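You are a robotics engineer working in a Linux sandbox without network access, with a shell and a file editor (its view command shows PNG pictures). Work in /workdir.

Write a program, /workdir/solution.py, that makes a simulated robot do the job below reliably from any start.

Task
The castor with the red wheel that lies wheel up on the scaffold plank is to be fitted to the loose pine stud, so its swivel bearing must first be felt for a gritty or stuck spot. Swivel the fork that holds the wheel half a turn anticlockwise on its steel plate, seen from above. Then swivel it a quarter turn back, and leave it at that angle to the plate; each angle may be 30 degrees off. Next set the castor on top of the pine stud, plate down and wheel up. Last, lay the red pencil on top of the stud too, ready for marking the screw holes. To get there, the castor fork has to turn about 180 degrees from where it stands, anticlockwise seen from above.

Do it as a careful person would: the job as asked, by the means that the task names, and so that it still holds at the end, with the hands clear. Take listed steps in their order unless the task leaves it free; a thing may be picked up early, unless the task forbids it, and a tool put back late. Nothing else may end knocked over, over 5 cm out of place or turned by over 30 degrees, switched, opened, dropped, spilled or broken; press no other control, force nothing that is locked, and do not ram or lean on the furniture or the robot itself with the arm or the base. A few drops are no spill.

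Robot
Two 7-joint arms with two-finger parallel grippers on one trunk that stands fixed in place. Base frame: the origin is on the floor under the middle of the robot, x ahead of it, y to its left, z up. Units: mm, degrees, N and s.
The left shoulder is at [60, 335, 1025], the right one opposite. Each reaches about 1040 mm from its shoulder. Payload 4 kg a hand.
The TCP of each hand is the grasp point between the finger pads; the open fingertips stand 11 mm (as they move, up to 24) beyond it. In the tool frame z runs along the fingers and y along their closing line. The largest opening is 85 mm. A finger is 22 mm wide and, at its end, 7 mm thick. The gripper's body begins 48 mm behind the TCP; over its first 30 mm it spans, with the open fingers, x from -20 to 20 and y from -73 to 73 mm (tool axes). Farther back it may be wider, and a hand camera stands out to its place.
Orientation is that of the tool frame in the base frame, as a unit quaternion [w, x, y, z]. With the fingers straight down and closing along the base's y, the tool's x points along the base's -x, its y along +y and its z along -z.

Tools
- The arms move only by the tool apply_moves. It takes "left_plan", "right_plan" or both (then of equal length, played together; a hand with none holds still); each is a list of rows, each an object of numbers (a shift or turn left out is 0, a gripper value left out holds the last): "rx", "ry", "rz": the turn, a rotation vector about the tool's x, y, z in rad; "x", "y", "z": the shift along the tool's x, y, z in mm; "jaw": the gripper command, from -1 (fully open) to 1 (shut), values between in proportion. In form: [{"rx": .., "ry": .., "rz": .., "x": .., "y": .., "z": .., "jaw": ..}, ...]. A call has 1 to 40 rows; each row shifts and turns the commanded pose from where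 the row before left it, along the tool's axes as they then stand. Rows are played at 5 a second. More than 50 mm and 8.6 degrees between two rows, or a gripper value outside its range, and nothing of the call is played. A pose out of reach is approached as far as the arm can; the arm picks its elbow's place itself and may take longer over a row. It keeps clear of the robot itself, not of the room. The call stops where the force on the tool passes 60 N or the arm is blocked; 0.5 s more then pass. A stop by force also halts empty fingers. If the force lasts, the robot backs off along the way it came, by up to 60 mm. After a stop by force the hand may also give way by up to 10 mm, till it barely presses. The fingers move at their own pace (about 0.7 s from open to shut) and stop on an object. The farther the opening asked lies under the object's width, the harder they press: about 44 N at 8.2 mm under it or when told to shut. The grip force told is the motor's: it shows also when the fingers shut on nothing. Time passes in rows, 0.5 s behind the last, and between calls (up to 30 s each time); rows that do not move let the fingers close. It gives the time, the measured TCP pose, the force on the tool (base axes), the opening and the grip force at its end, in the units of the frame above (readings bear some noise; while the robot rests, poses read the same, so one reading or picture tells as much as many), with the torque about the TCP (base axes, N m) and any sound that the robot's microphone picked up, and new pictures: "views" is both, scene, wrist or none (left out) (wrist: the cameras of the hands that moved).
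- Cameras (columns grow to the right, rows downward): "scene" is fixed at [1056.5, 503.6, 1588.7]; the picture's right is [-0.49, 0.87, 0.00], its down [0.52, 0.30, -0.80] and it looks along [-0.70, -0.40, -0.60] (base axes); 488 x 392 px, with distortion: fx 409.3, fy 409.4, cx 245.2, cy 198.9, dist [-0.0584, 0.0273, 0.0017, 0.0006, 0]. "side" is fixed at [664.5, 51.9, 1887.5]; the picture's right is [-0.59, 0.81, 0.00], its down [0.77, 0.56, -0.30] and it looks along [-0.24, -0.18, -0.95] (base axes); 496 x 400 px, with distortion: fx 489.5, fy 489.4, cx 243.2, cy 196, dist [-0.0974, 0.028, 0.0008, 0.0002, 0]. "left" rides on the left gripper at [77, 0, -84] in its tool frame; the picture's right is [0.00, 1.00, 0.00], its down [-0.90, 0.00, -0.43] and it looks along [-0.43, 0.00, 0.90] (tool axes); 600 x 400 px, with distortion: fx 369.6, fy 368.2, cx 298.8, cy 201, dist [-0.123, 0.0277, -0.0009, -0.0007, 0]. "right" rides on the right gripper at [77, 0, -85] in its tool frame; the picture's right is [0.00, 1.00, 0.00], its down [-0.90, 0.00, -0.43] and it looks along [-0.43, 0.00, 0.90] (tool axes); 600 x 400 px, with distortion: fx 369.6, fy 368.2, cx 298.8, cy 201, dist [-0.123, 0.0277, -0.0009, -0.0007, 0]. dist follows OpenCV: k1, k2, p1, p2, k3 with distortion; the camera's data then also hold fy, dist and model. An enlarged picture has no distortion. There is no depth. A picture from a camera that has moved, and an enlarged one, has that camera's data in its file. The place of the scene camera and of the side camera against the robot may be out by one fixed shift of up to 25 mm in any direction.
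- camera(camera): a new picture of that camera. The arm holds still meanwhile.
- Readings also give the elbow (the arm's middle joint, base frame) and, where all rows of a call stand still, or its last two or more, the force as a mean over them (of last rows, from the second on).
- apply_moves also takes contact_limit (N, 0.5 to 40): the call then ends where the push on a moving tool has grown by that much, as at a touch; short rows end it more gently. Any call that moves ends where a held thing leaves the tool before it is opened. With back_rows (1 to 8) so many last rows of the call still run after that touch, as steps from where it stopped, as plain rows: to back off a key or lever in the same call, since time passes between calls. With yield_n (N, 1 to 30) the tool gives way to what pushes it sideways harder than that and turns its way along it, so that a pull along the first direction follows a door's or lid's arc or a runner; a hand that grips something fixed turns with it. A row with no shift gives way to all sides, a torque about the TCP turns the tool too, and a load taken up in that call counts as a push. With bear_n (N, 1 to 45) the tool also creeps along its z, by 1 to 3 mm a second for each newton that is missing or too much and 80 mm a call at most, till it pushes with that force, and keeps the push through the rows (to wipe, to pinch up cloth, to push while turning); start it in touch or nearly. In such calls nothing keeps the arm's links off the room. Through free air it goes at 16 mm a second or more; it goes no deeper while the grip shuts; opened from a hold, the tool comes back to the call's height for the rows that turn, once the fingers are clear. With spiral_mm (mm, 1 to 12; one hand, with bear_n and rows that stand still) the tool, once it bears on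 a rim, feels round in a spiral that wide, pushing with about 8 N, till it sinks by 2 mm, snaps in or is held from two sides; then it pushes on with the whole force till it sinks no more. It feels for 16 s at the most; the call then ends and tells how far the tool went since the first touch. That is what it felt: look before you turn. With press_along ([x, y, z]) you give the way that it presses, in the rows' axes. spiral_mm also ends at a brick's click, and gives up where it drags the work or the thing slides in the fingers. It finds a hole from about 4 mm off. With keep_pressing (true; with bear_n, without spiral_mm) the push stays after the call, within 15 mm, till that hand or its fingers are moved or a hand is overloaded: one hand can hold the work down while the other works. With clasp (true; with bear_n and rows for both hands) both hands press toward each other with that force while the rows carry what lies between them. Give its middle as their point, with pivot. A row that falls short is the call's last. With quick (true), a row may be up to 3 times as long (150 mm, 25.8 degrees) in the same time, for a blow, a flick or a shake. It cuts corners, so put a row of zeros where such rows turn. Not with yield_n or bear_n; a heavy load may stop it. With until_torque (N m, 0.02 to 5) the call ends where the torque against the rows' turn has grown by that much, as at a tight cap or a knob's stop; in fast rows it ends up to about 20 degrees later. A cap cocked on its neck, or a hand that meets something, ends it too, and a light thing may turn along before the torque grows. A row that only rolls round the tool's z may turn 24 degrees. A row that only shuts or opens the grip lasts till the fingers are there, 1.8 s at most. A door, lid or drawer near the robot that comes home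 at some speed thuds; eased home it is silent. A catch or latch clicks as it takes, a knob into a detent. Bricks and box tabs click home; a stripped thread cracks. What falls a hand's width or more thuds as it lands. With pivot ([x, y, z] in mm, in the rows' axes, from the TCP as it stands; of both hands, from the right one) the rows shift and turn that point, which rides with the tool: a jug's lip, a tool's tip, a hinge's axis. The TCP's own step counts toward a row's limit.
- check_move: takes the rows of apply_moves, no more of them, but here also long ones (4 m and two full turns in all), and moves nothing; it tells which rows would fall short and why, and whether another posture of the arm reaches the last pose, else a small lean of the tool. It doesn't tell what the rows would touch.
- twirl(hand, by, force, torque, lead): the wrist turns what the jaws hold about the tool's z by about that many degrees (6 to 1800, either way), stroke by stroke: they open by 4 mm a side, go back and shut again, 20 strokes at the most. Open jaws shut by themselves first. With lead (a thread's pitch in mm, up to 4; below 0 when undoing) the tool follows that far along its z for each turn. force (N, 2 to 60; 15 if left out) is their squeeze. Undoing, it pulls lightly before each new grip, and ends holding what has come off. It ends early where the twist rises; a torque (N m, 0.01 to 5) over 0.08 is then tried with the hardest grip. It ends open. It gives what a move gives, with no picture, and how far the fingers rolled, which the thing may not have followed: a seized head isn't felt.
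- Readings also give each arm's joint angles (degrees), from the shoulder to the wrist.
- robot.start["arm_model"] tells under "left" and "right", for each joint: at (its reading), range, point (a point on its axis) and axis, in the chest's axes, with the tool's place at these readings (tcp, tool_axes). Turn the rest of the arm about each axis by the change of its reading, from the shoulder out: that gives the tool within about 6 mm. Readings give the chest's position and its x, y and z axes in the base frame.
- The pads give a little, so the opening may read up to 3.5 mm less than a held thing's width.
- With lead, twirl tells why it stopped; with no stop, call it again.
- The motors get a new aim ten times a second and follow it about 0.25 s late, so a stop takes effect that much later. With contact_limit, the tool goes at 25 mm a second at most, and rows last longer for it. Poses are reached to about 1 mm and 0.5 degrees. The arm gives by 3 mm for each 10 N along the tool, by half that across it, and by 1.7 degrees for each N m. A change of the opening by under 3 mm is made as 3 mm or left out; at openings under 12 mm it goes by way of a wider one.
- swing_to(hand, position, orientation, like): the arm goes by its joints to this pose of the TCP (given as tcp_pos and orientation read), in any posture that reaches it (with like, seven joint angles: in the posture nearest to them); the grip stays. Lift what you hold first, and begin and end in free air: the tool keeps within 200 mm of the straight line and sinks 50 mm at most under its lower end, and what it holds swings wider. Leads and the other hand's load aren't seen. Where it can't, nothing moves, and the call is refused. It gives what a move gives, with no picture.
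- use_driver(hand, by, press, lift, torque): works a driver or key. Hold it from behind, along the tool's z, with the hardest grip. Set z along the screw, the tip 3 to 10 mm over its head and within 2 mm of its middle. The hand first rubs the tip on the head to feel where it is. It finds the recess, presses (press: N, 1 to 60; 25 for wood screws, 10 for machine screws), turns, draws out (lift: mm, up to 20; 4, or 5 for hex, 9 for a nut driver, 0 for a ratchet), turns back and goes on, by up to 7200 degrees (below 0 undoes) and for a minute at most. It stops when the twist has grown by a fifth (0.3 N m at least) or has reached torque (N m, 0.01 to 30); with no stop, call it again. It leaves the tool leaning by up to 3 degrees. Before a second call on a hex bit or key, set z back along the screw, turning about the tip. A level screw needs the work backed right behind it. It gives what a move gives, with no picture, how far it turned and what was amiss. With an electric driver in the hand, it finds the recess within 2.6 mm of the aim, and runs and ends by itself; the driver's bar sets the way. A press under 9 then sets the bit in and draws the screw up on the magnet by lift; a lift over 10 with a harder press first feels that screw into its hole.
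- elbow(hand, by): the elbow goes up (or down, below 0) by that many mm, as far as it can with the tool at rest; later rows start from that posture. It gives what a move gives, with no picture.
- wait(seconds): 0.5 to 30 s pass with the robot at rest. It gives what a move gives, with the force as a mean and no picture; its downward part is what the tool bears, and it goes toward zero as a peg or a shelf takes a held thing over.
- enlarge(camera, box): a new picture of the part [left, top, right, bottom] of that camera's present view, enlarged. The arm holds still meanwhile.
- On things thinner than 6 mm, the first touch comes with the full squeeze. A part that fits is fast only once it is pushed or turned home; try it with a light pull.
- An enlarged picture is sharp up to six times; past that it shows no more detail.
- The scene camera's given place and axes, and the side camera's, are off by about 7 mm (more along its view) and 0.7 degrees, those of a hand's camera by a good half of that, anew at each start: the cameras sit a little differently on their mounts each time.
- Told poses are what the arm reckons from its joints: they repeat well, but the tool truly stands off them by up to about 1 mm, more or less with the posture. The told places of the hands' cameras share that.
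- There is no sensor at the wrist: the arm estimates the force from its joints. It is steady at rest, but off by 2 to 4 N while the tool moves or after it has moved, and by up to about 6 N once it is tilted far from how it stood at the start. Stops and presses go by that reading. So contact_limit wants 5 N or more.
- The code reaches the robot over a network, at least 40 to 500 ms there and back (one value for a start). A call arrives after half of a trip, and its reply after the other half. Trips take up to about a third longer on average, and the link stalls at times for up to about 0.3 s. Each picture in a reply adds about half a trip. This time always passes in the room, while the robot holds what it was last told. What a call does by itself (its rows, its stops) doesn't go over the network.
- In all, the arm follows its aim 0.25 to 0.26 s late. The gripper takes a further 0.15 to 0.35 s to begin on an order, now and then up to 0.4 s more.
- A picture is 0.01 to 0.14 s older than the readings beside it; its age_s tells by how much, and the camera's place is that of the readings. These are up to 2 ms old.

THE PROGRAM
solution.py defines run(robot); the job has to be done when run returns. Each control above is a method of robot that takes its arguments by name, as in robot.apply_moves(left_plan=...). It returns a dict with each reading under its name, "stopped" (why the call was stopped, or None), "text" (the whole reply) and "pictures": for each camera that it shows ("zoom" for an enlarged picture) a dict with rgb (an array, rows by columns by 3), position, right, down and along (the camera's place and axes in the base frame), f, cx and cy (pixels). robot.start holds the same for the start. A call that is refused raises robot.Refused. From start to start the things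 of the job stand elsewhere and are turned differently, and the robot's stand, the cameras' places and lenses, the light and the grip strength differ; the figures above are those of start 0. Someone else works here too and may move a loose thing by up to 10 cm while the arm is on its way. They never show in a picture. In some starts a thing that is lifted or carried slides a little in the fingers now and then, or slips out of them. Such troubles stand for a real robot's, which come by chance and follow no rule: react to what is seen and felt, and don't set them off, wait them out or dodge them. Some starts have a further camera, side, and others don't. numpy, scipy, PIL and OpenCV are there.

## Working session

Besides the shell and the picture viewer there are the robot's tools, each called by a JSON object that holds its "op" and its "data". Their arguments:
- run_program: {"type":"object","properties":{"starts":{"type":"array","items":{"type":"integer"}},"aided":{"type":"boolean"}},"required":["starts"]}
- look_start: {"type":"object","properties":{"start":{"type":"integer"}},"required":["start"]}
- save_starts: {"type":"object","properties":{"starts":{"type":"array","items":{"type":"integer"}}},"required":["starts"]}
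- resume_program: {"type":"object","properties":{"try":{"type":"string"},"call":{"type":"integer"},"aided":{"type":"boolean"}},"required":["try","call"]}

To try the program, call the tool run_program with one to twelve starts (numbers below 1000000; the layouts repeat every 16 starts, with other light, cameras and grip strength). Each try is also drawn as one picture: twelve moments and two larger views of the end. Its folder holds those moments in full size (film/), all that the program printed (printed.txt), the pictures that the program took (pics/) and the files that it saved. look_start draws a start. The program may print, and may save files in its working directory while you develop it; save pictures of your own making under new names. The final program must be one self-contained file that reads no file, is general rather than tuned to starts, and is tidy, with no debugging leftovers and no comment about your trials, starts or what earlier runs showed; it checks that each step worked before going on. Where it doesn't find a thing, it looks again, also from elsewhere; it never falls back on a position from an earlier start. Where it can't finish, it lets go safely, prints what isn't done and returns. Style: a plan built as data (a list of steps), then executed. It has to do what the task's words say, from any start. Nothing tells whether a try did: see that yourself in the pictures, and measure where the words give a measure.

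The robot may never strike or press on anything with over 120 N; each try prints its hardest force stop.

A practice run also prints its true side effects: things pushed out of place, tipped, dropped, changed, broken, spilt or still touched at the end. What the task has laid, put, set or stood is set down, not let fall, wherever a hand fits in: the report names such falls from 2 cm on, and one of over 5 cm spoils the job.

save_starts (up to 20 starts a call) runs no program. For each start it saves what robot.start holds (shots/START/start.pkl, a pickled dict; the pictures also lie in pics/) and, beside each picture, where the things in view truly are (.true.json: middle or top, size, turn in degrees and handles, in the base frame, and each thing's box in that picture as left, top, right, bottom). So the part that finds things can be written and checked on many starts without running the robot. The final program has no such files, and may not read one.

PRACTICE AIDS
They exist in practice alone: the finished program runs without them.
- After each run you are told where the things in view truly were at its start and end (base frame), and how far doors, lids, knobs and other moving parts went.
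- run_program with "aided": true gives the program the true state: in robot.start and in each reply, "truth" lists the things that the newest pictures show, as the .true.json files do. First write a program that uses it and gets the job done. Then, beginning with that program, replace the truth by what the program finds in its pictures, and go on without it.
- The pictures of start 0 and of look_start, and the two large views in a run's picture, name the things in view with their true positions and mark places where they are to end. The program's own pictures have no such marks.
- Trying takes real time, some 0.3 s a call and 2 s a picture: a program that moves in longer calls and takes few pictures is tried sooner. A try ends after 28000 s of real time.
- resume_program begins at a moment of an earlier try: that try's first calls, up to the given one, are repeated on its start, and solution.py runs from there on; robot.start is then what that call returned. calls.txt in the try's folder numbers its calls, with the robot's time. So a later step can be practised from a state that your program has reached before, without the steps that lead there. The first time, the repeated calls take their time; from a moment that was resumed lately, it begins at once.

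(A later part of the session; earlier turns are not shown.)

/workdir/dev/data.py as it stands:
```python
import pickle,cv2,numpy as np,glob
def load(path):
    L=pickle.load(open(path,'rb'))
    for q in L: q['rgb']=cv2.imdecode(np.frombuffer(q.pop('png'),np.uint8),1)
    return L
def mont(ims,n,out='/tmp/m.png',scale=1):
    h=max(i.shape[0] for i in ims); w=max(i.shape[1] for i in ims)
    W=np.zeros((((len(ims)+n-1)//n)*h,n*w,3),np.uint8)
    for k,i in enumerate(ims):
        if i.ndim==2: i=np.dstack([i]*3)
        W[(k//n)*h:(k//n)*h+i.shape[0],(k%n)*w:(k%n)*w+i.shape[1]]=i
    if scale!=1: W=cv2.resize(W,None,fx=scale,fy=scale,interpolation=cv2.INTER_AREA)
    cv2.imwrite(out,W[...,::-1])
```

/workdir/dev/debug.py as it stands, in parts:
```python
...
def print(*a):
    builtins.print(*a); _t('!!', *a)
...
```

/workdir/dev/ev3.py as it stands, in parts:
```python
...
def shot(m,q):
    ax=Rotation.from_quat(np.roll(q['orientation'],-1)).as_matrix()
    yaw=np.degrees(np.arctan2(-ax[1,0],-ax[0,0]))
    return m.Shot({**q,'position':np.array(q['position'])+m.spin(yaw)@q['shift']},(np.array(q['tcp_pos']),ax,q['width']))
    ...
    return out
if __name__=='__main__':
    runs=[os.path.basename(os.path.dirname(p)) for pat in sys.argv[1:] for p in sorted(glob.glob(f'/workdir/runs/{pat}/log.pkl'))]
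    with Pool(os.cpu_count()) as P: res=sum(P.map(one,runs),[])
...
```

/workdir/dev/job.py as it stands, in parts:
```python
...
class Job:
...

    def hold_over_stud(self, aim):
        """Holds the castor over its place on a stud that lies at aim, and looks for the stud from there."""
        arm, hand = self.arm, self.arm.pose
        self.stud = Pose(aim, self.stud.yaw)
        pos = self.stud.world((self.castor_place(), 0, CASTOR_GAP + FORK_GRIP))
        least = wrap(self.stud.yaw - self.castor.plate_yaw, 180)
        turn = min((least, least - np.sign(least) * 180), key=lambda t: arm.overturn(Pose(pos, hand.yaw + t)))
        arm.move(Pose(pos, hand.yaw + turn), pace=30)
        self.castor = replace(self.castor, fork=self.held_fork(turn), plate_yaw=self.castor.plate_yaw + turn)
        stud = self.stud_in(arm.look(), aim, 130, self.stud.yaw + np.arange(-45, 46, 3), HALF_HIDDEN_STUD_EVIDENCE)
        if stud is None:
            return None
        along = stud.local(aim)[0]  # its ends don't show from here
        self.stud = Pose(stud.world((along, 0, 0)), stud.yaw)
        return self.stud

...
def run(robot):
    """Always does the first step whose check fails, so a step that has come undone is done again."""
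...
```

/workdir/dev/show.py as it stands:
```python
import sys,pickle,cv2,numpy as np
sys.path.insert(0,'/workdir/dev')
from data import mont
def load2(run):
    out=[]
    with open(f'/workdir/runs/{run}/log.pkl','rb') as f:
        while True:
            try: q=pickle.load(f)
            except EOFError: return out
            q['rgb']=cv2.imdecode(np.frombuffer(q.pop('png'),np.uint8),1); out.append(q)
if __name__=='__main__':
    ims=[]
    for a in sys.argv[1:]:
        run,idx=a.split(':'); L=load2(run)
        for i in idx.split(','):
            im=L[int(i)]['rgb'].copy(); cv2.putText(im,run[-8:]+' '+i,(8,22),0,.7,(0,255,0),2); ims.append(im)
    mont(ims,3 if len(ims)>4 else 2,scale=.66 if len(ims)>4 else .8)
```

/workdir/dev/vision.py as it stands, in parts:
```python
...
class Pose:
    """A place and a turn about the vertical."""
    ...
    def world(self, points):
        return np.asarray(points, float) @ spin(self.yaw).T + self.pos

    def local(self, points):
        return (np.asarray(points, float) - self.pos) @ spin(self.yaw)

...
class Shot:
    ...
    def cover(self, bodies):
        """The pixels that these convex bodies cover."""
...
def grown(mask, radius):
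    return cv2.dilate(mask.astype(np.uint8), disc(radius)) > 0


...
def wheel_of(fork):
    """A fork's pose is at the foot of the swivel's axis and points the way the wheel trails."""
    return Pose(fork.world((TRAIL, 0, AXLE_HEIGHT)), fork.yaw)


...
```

{"op": "run_program", "data": {"starts": [4000,4001,4002,4003,4004,4005,4006,4007,4008,4009,4010,4011]}}

```text
start 4000: the program ran to its end; ended at 143 s after 85 calls; force stops 0; side effects: none; picture: runs/019_start4000/film.png
truly, at the start (base frame, mm): castor fork middle [514.0, -20.0, 886.0], turned to -0.0 degrees (shut 0.0, open 360.0); swivel castor middle [520.0, -20.0, 864.0], turned -180.0 degrees; pine stud middle [530.0, -180.0, 879.0], turned -178.0 degrees; carpenter pencil middle [498.0, -320.0, 864.0], turned -180.0 degrees; castor wheel middle [502.0, -20.0, 912.0], turned to -0.0 degrees (shut 0.0, open 360.0); impact driver middle [517.0, -725.0, 891.0], turned -80.0 degrees; battery pack middle [626.0, -695.0, 896.0], turned -80.0 degrees
truly, at the end (base frame, mm): castor fork middle [594.0, -181.0, 925.0], turned to 91.8 degrees (shut 0.0, open 360.0); swivel castor middle [594.0, -175.0, 903.0], turned -179.0 degrees; pine stud middle [530.0, -180.0, 879.0], turned -178.0 degrees; carpenter pencil middle [434.0, -183.0, 901.0], turned -178.0 degrees; castor wheel middle [595.0, -193.0, 951.0], turned to -0.0 degrees (shut 0.0, open 360.0)
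truly, parts that move: castor fork turns from 0 (shut) to 360 (open) degrees: -0 at the start, -0.8 to 181.4 on the way, 91.8 at the end; castor wheel turns from 0 (shut) to 360 (open) degrees: -0 at the start, -0 to -0 on the way, -0 at the end; impact driver direction switch slides from 0 (shut) to 7 (open) mm: -0 at the start, -0 to -0 on the way, -0 at the end; impact driver trigger slides from 0 (shut) to 8 (open) mm: -0 at the start, -0 to -0 on the way, -0 at the end
Trying to lay the pencil on the stud: the pencil isn't where it was
Done.

start 4001: the program ran to its end; ended at 126 s after 69 calls; force stops 0; side effects: none; picture: runs/019_start4001/film.png
truly, at the start (base frame, mm): castor fork middle [514.0, 130.0, 886.0], turned to -0.0 degrees (shut 0.0, open 360.0); swivel castor middle [520.0, 130.0, 864.0], turned 180.0 degrees; pine stud middle [530.0, -30.0, 879.0], turned -178.0 degrees; carpenter pencil middle [645.0, -181.0, 864.0], turned 28.0 degrees; castor wheel middle [502.0, 130.0, 912.0], turned to -0.0 degrees (shut 0.0, open 360.0); impact driver middle [517.0, -576.0, 891.0], turned -80.0 degrees
truly, at the end (base frame, mm): castor fork middle [466.0, -38.0, 925.0], turned to 90.0 degrees (shut 0.0, open 360.0); swivel castor middle [466.0, -32.0, 903.0], turned -178.0 degrees; pine stud middle [530.0, -30.0, 879.0], turned -178.0 degrees; carpenter pencil middle [627.0, -27.0, 901.0], turned 2.0 degrees; castor wheel middle [466.0, -50.0, 951.0], turned to 0.1 degrees (shut 0.0, open 360.0); casing piece middle [550.0, 730.0, 868.0], turned -177.0 degrees
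truly, parts that move: castor fork turns from 0 (shut) to 360 (open) degrees: -0 at the start, -0.8 to 177.9 on the way, 90 at the end; castor wheel turns from 0 (shut) to 360 (open) degrees: -0 at the start, -0 to 0.1 on the way, 0.1 at the end
Done.

start 4002: the program ran to its end; ended at 203 s after 90 calls; force stops 0; side effects: none; picture: runs/019_start4002/film.png
truly, at the start (base frame, mm): castor fork middle [514.0, 130.0, 886.0], turned to -0.0 degrees (shut 0.0, open 360.0); swivel castor middle [520.0, 130.0, 864.0], turned -180.0 degrees; pine stud middle [530.0, -30.0, 879.0], turned -178.0 degrees; carpenter pencil middle [605.0, -168.0, 864.0], turned -177.0 degrees; castor wheel middle [502.0, 130.0, 912.0], turned to -0.0 degrees (shut 0.0, open 360.0)
truly, at the end (base frame, mm): castor fork middle [470.0, -36.0, 925.0], turned to 82.0 degrees (shut 0.0, open 360.0); swivel castor middle [471.0, -29.0, 903.0], turned -179.0 degrees; pine stud middle [530.0, -30.0, 879.0], turned -178.0 degrees; carpenter pencil middle [615.0, -26.0, 901.0], turned -177.0 degrees; castor wheel middle [469.0, -47.0, 951.0], turned to 0.5 degrees (shut 0.0, open 360.0); casing piece middle [550.0, 730.0, 868.0], turned -177.0 degrees
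truly, parts that move: castor fork turns from 0 (shut) to 360 (open) degrees: -0 at the start, -0 to 179.6 on the way, 82 at the end; castor wheel turns from 0 (shut) to 360 (open) degrees: -0 at the start, -0.3 to 0.5 on the way, 0.5 at the end
Trying to set the castor on the stud: what the hand held has slipped out
Done.

start 4003: the program ran to its end; ended at 117 s after 70 calls; force stops 0; side effects: none; picture: runs/019_start4003/film.png
truly, at the start (base frame, mm): castor fork middle [514.0, 80.0, 886.0], turned to -0.0 degrees (shut 0.0, open 360.0); swivel castor middle [520.0, 80.0, 864.0], turned 180.0 degrees; pine stud middle [530.0, -80.0, 879.0], turned -178.0 degrees; carpenter pencil middle [626.0, -219.0, 864.0], turned 170.0 degrees; castor wheel middle [502.0, 80.0, 912.0], turned to -0.0 degrees (shut 0.0, open 360.0); impact driver middle [517.0, -626.0, 891.0], turned -80.0 degrees; battery pack middle [626.0, -596.0, 896.0], turned -80.0 degrees
truly, at the end (base frame, mm): castor fork middle [464.0, -83.0, 925.0], turned to 89.9 degrees (shut 0.0, open 360.0); swivel castor middle [464.0, -77.0, 903.0], turned -178.0 degrees; pine stud middle [530.0, -80.0, 879.0], turned -178.0 degrees; carpenter pencil middle [605.0, -78.0, 901.0], turned -178.0 degrees; castor wheel middle [464.0, -95.0, 951.0], turned to 0.2 degrees (shut 0.0, open 360.0); casing piece middle [550.0, 680.0, 868.0], turned -177.0 degrees
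truly, parts that move: castor fork turns from 0 (shut) to 360 (open) degrees: -0 at the start, -0.8 to 180.3 on the way, 89.9 at the end; castor wheel turns from 0 (shut) to 360 (open) degrees: -0 at the start, -0 to 0.2 on the way, 0.2 at the end
Done.

start 4004: the program ran to its end; ended at 163 s after 105 calls; force stops 0; side effects: plank stud was pushed out of place; picture: runs/019_start4004/film.png
truly, at the start (base frame, mm): castor fork middle [514.0, 80.0, 886.0], turned to -0.0 degrees (shut 0.0, open 360.0); swivel castor middle [520.0, 80.0, 864.0], turned 180.0 degrees; pine stud middle [530.0, -80.0, 879.0], turned -178.0 degrees; carpenter pencil middle [570.0, -213.0, 864.0], turned 153.0 degrees; castor wheel middle [502.0, 80.0, 912.0], turned to -0.0 degrees (shut 0.0, open 360.0)
truly, at the end (base frame, mm): castor fork middle [475.0, -151.0, 925.0], turned to 91.4 degrees (shut 0.0, open 360.0); swivel castor middle [474.0, -145.0, 903.0], turned -177.0 degrees; pine stud middle [540.0, -148.0, 879.0], turned -178.0 degrees; carpenter pencil middle [610.0, -149.0, 901.0], turned -179.0 degrees; castor wheel middle [476.0, -163.0, 951.0], turned to -51.7 degrees (shut 0.0, open 360.0); casing piece middle [550.0, 680.0, 868.0], turned -177.0 degrees
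truly, parts that move: castor fork turns from 0 (shut) to 360 (open) degrees: -0 at the start, -0.5 to 179.7 on the way, 91.4 at the end; castor wheel turns from 0 (shut) to 360 (open) degrees: -0 at the start, -51.7 to 2.3 on the way, -51.7 at the end
Trying to set the castor on the stud: its check failed
Done.

start 4005: the program ran to its end; ended at 147 s after 84 calls; force stops 0; side effects: none; picture: runs/019_start4005/film.png
truly, at the start (base frame, mm): castor fork middle [514.0, 80.0, 886.0], turned to -0.0 degrees (shut 0.0, open 360.0); swivel castor middle [520.0, 80.0, 864.0], turned 180.0 degrees; pine stud middle [530.0, -80.0, 879.0], turned -178.0 degrees; carpenter pencil middle [558.0, -229.0, 864.0], turned -175.0 degrees; castor wheel middle [502.0, 80.0, 912.0], turned to -0.0 degrees (shut 0.0, open 360.0); battery pack middle [626.0, -596.0, 896.0], turned -80.0 degrees
truly, at the end (base frame, mm): castor fork middle [586.0, -78.0, 925.0], turned to 92.3 degrees (shut 0.0, open 360.0); swivel castor middle [586.0, -72.0, 903.0], turned -178.0 degrees; pine stud middle [530.0, -80.0, 879.0], turned -178.0 degrees; carpenter pencil middle [425.0, -84.0, 901.0], turned -178.0 degrees; castor wheel middle [587.0, -90.0, 951.0], turned to 0.1 degrees (shut 0.0, open 360.0); casing piece middle [550.0, 680.0, 868.0], turned -177.0 degrees
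truly, parts that move: castor fork turns from 0 (shut) to 360 (open) degrees: -0 at the start, -0.6 to 181 on the way, 92.3 at the end; castor wheel turns from 0 (shut) to 360 (open) degrees: -0 at the start, -0 to 0.1 on the way, 0.1 at the end; impact driver trigger slides from 0 (shut) to 8 (open) mm: -0 at the start, -0 to -0 on the way, -0 at the end
Trying to lay the pencil on the stud: the pencil isn't where it was
Done.

start 4006: the program ran to its end; ended at 116 s after 70 calls; force stops 0; side effects: none; picture: runs/019_start4006/film.png
truly, at the start (base frame, mm): castor fork middle [514.0, 80.0, 886.0], turned to -0.0 degrees (shut 0.0, open 360.0); swivel castor middle [520.0, 80.0, 864.0], turned -180.0 degrees; pine stud middle [530.0, -80.0, 879.0], turned -178.0 degrees; carpenter pencil middle [523.0, -234.0, 864.0], turned 50.0 degrees; castor wheel middle [502.0, 80.0, 912.0], turned to -0.0 degrees (shut 0.0, open 360.0)
truly, at the end (base frame, mm): castor fork middle [591.0, -81.0, 925.0], turned to 92.5 degrees (shut 0.0, open 360.0); swivel castor middle [591.0, -75.0, 903.0], turned -179.0 degrees; pine stud middle [530.0, -80.0, 879.0], turned -178.0 degrees; carpenter pencil middle [453.0, -83.0, 901.0], turned 3.0 degrees; castor wheel middle [592.0, -93.0, 951.0], turned to 0.2 degrees (shut 0.0, open 360.0); casing piece middle [550.0, 680.0, 868.0], turned -177.0 degrees
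truly, parts that move: castor fork turns from 0 (shut) to 360 (open) degrees: -0 at the start, -0 to 180.1 on the way, 92.5 at the end; castor wheel turns from 0 (shut) to 360 (open) degrees: -0 at the start, -0 to 0.2 on the way, 0.2 at the end; impact driver direction switch slides from 0 (shut) to 7 (open) mm: -0 at the start, -0 to -0 on the way, -0 at the end; impact driver trigger slides from 0 (shut) to 8 (open) mm: -0 at the start, -0 to -0 on the way, -0 at the end
Done.

start 4007: the program ran to its end; ended at 127 s after 73 calls; force stops 0; side effects: none; picture: runs/019_start4007/film.png
truly, at the start (base frame, mm): castor fork middle [514.0, 80.0, 886.0], turned to -0.0 degrees (shut 0.0, open 360.0); swivel castor middle [520.0, 80.0, 864.0], turned 180.0 degrees; pine stud middle [530.0, -80.0, 879.0], turned -178.0 degrees; carpenter pencil middle [619.0, -236.0, 864.0], turned -7.0 degrees; castor wheel middle [502.0, 80.0, 912.0], turned to -0.0 degrees (shut 0.0, open 360.0); impact driver middle [517.0, -626.0, 891.0], turned -80.0 degrees
truly, at the end (base frame, mm): castor fork middle [589.0, -82.0, 925.0], turned to 90.9 degrees (shut 0.0, open 360.0); swivel castor middle [589.0, -76.0, 903.0], turned -179.0 degrees; pine stud middle [530.0, -80.0, 879.0], turned -178.0 degrees; carpenter pencil middle [450.0, -84.0, 901.0], turned 2.0 degrees; castor wheel middle [589.0, -94.0, 951.0], turned to 0.0 degrees (shut 0.0, open 360.0); casing piece middle [550.0, 680.0, 868.0], turned -177.0 degrees
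truly, parts that move: castor fork turns from 0 (shut) to 360 (open) degrees: -0 at the start, -0 to 179.9 on the way, 90.9 at the end; castor wheel turns from 0 (shut) to 360 (open) degrees: -0 at the start, -0 to 0.2 on the way, 0 at the end
Done.

start 4008: the program ran to its end; ended at 137 s after 69 calls; force stops 0; side effects: none; picture: runs/019_start4008/film.png
truly, at the start (base frame, mm): castor fork middle [514.0, 130.0, 886.0], turned to -0.0 degrees (shut 0.0, open 360.0); swivel castor middle [520.0, 130.0, 864.0], turned 180.0 degrees; pine stud middle [530.0, -30.0, 879.0], turned -178.0 degrees; carpenter pencil middle [503.0, -180.0, 864.0], turned -171.0 degrees; castor wheel middle [502.0, 130.0, 912.0], turned to -0.0 degrees (shut 0.0, open 360.0)
truly, at the end (base frame, mm): castor fork middle [591.0, -36.0, 925.0], turned to 89.0 degrees (shut 0.0, open 360.0); swivel castor middle [591.0, -30.0, 903.0], turned -178.0 degrees; pine stud middle [530.0, -30.0, 879.0], turned -178.0 degrees; carpenter pencil middle [432.0, -32.0, 901.0], turned -178.0 degrees; castor wheel middle [591.0, -48.0, 951.0], turned to -0.3 degrees (shut 0.0, open 360.0); casing piece middle [550.0, 730.0, 868.0], turned -177.0 degrees
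truly, parts that move: castor fork turns from 0 (shut) to 360 (open) degrees: -0 at the start, -0.3 to 179.5 on the way, 89 at the end; castor wheel turns from 0 (shut) to 360 (open) degrees: -0 at the start, -0.3 to 0.1 on the way, -0.3 at the end
Done.

start 4009: the program ran to its end; ended at 117 s after 69 calls; force stops 0; side effects: none; picture: runs/019_start4009/film.png
truly, at the start (base frame, mm): castor fork middle [514.0, 80.0, 886.0], turned to -0.0 degrees (shut 0.0, open 360.0); swivel castor middle [520.0, 80.0, 864.0], turned 180.0 degrees; pine stud middle [530.0, -80.0, 879.0], turned -178.0 degrees; carpenter pencil middle [497.0, -220.0, 864.0], turned 180.0 degrees; castor wheel middle [502.0, 80.0, 912.0], turned to -0.0 degrees (shut 0.0, open 360.0)
truly, at the end (base frame, mm): castor fork middle [587.0, -85.0, 925.0], turned to 91.6 degrees (shut 0.0, open 360.0); swivel castor middle [587.0, -78.0, 903.0], turned 179.0 degrees; pine stud middle [530.0, -80.0, 879.0], turned -178.0 degrees; carpenter pencil middle [429.0, -85.0, 901.0], turned -178.0 degrees; castor wheel middle [588.0, -96.0, 951.0], turned to 0.2 degrees (shut 0.0, open 360.0); casing piece middle [550.0, 680.0, 868.0], turned -177.0 degrees
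truly, parts that move: castor fork turns from 0 (shut) to 360 (open) degrees: -0 at the start, -0 to 179.8 on the way, 91.6 at the end; castor wheel turns from 0 (shut) to 360 (open) degrees: -0 at the start, -0 to 0.2 on the way, 0.2 at the end; impact driver trigger slides from 0 (shut) to 8 (open) mm: -0 at the start, -0 to -0 on the way, -0 at the end
Done.

start 4010: the program ran to its end; ended at 127 s after 69 calls; force stops 0; side effects: none; picture: runs/019_start4010/film.png
truly, at the start (base frame, mm): castor fork middle [514.0, 130.0, 886.0], turned to -0.0 degrees (shut 0.0, open 360.0); swivel castor middle [520.0, 130.0, 864.0], turned 180.0 degrees; pine stud middle [530.0, -30.0, 879.0], turned -178.0 degrees; carpenter pencil middle [627.0, -160.0, 864.0], turned 175.0 degrees; castor wheel middle [502.0, 130.0, 912.0], turned to -0.0 degrees (shut 0.0, open 360.0)
truly, at the end (base frame, mm): castor fork middle [477.0, -39.0, 925.0], turned to 90.3 degrees (shut 0.0, open 360.0); swivel castor middle [477.0, -33.0, 903.0], turned -179.0 degrees; pine stud middle [530.0, -30.0, 879.0], turned -178.0 degrees; carpenter pencil middle [625.0, -27.0, 901.0], turned -179.0 degrees; castor wheel middle [478.0, -51.0, 951.0], turned to 0.1 degrees (shut 0.0, open 360.0)
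truly, parts that move: castor fork turns from 0 (shut) to 360 (open) degrees: -0 at the start, -0.5 to 179.8 on the way, 90.3 at the end; castor wheel turns from 0 (shut) to 360 (open) degrees: -0 at the start, -0 to 0.1 on the way, 0.1 at the end
Done.

start 4011: the program ran to its end; ended at 123 s after 71 calls; force stops 0; side effects: none; picture: runs/019_start4011/film.png
truly, at the start (base frame, mm): castor fork middle [514.0, 80.0, 886.0], turned to -0.0 degrees (shut 0.0, open 360.0); swivel castor middle [520.0, 80.0, 864.0], turned -180.0 degrees; pine stud middle [530.0, -80.0, 879.0], turned -178.0 degrees; carpenter pencil middle [580.0, -199.0, 864.0], turned 3.0 degrees; castor wheel middle [502.0, 80.0, 912.0], turned to -0.0 degrees (shut 0.0, open 360.0)
truly, at the end (base frame, mm): castor fork middle [472.0, -79.0, 925.0], turned to 93.1 degrees (shut 0.0, open 360.0); swivel castor middle [472.0, -73.0, 903.0], turned -177.0 degrees; pine stud middle [530.0, -80.0, 879.0], turned -178.0 degrees; carpenter pencil middle [633.0, -78.0, 901.0], turned 2.0 degrees; castor wheel middle [474.0, -91.0, 951.0], turned to 0.3 degrees (shut 0.0, open 360.0); casing piece middle [550.0, 680.0, 868.0], turned -177.0 degrees
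truly, parts that move: castor fork turns from 0 (shut) to 360 (open) degrees: -0 at the start, -0.6 to 179.1 on the way, 93.1 at the end; castor wheel turns from 0 (shut) to 360 (open) degrees: -0 at the start, -0 to 0.3 on the way, 0.3 at the end
Done.
```

```bash
cd /workdir/runs/019_start4004; ls pics | head -50 | tr '\n' ' '; sed -n 30,52p calls.txt | cut -c1-260
```

```text
000_left.json 000_left.png 000_right.json 000_right.png 000_scene.json 000_scene.png 000_side.json 000_side.png 004_left.json 004_left.png 006_left.json 006_left.png 008_left.json 008_left.png 020_right.json 020_right.png 023_right.json 023_right.png 025_right.json 025_right.png 030_right.json 030_right.png 034_right.json 034_right.png 037_right.json 037_right.png 039_right.json 039_right.png 042_right.json 042_right.png 044_right.json 044_right.png 050_right.json 050_right.png 052_right.json 052_right.png 061_right.json 061_right.png 063_right.json 063_right.png 065_right.json 065_right.png 069_right.json 069_right.png 071_right.json 071_right.png 074_right.json 074_right.png 076_right.json 076_right.png 30 54.0 s apply_moves
31 54.1 s camera
32 56.6 s apply_moves
33 56.7 s camera
34 59.4 s apply_moves
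35 59.5 s camera
36 61.4 s apply_moves
37 62.4 s apply_moves
38 64.3 s apply_moves
39 65.3 s apply_moves
40 65.4 s camera
41 66.7 s apply_moves
42 66.8 s camera
43 68.0 s apply_moves
44 69.1 s apply_moves
45 70.3 s apply_moves
46 71.5 s apply_moves
47 72.8 s apply_moves
48 75.6 s apply_moves
49 75.7 s camera
50 77.6 s apply_moves
51 77.6 s camera
52 79.7 s apply_moves
```

```bash
cd /workdir/dev; python3 - <<'E'
import cv2,json,numpy as np
from data import mont
ims=[]
for n in ('030','039','042','044','050','052'):
    p=f'/workdir/runs/019_start4004/pics/{n}_right'
    im=cv2.cvtColor(cv2.imread(p+'.png'),cv2.COLOR_BGR2RGB); j=json.load(open(p+'.json'))
    print(n,np.round(j['position'],1))
    cv2.putText(im,n,(8,22),0,.7,(0,255,0),2); ims.append(im)
mont(ims,3,scale=.66)
E
```

```text
030 [598.4  80.6 992.3]
039 [443.9  80.7 992.7]
042 [465.5 135.6 992.5]
044 [517.6 159.3 992.3]
050 [ 466.2   -4.8 1053.1]
052 [ 464.2  -50.7 1053.9]
```

View /tmp/m.png

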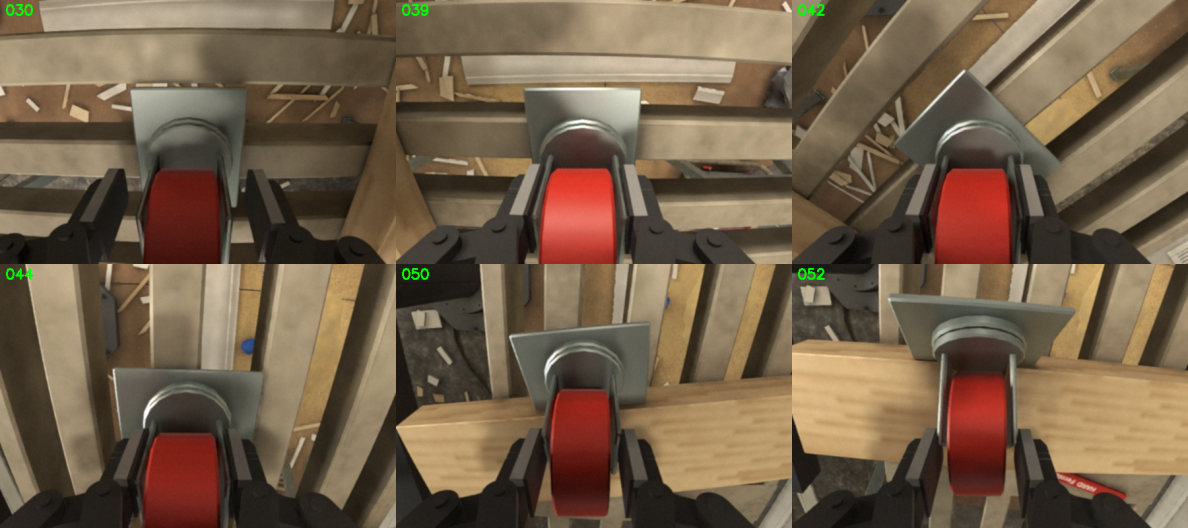

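```bash
cd /workdir/dev; cat > hold.py <<'E'
from ev3 import *
def iou(s,fork):
    model = s.cover([N.wheel_of(fork).world(N.WHEEL_SHAPE)]) & s.clear
    red = (s.redness > 0.3) & N.grown(model, 40) & s.clear
    return (model & red).sum() / (model | red).sum()
def one2(run):
    out=[]
    for i,q in enumerate(load2(run)[:30]):
        t=q['tag']
        if 'hold_over_stud' in t or t.endswith('swivel') or 'bring' in t:
            s=shot(N,q); ax=Rotation.from_quat(np.roll(q['orientation'],-1)).as_matrix(); yaw=np.degrees(np.arctan2(-ax[1,0],-ax[0,0]))
            p=np.array(q['tcp_pos'])
            v=max((iou(s,N.Pose(p-50*N.UP,yaw+f)),f) for f in (0,180))
            T=q['truth'].get('castor wheel'); d=np.round(N.Pose(p,yaw).local(T['centre'])).tolist() if T else None
            sim=[round(iou(s,N.Pose(p-(50-k)*N.UP,yaw+v[1])),2) for k in (5,10,15)]
            out.append((t.split('/')[-1][:6],round(v[0],2),v[1],run.replace('_start',':'),i,d,sim))
    return out
if __name__=='__main__':
    runs=[os.path.basename(os.path.dirname(p)) for pat in sys.argv[1:] for p in sorted(glob.glob(f'/workdir/runs/{pat}/log.pkl'))]
    with Pool(2) as P: res=sum(P.map(one2,runs),[])
    for k in sorted({r[0] for r in res}):
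        v=sorted([r[1:] for r in res if r[0]==k],key=lambda r:r[0]); print(k,len(v),'median',v[len(v)//2])
        for r in v[:9 if k!='swivel' else 3]: print('  ',*r)
E
OMP_NUM_THREADS=1 python3 hold.py '01[01234578]_*'
```

```text
hold_o 56 median (np.float64(0.97), 0, '015:201', 12, None, [np.float64(0.92), np.float64(0.87), np.float64(0.82)])
   0.8 180 018:305 15 [-20.0, 1.0, -3.0] [np.float64(0.77), np.float64(0.74), np.float64(0.71)]
   0.82 180 011:104 12 None [np.float64(0.8), np.float64(0.78), np.float64(0.74)]
   0.87 180 014:129 20 [-18.0, 1.0, 1.0] [np.float64(0.81), np.float64(0.79), np.float64(0.75)]
   0.89 180 013:130 12 [-17.0, -1.0, 3.0] [np.float64(0.85), np.float64(0.85), np.float64(0.83)]
   0.91 180 010:24 12 [-17.0, 0.0, 2.0] [np.float64(0.9), np.float64(0.88), np.float64(0.85)]
   0.91 180 015:200 12 None [np.float64(0.9), np.float64(0.88), np.float64(0.84)]
   0.92 180 011:106 12 None [np.float64(0.9), np.float64(0.88), np.float64(0.84)]
   0.92 0 015:207 12 None [np.float64(0.97), np.float64(0.95), np.float64(0.89)]
   0.92 180 018:307 15 [-15.0, -0.0, 3.0] [np.float64(0.92), np.float64(0.89), np.float64(0.87)]
swivel 278 median (np.float64(0.97), 0, '013:132', 8, [19.0, 0.0, 2.0], [np.float64(0.99), np.float64(0.94), np.float64(0.89)])
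   0.82 180 018:305 12 [-18.0, 0.0, 2.0] [np.float64(0.8), np.float64(0.77), np.float64(0.74)]
   0.84 180 010:24 9 [-18.0, 0.0, 2.0] [np.float64(0.82), np.float64(0.82), np.float64(0.79)]
   0.85 180 017:218 9 [-18.0, 0.0, 2.0] [np.float64(0.84), np.float64(0.84), np.float64(0.81)]
```

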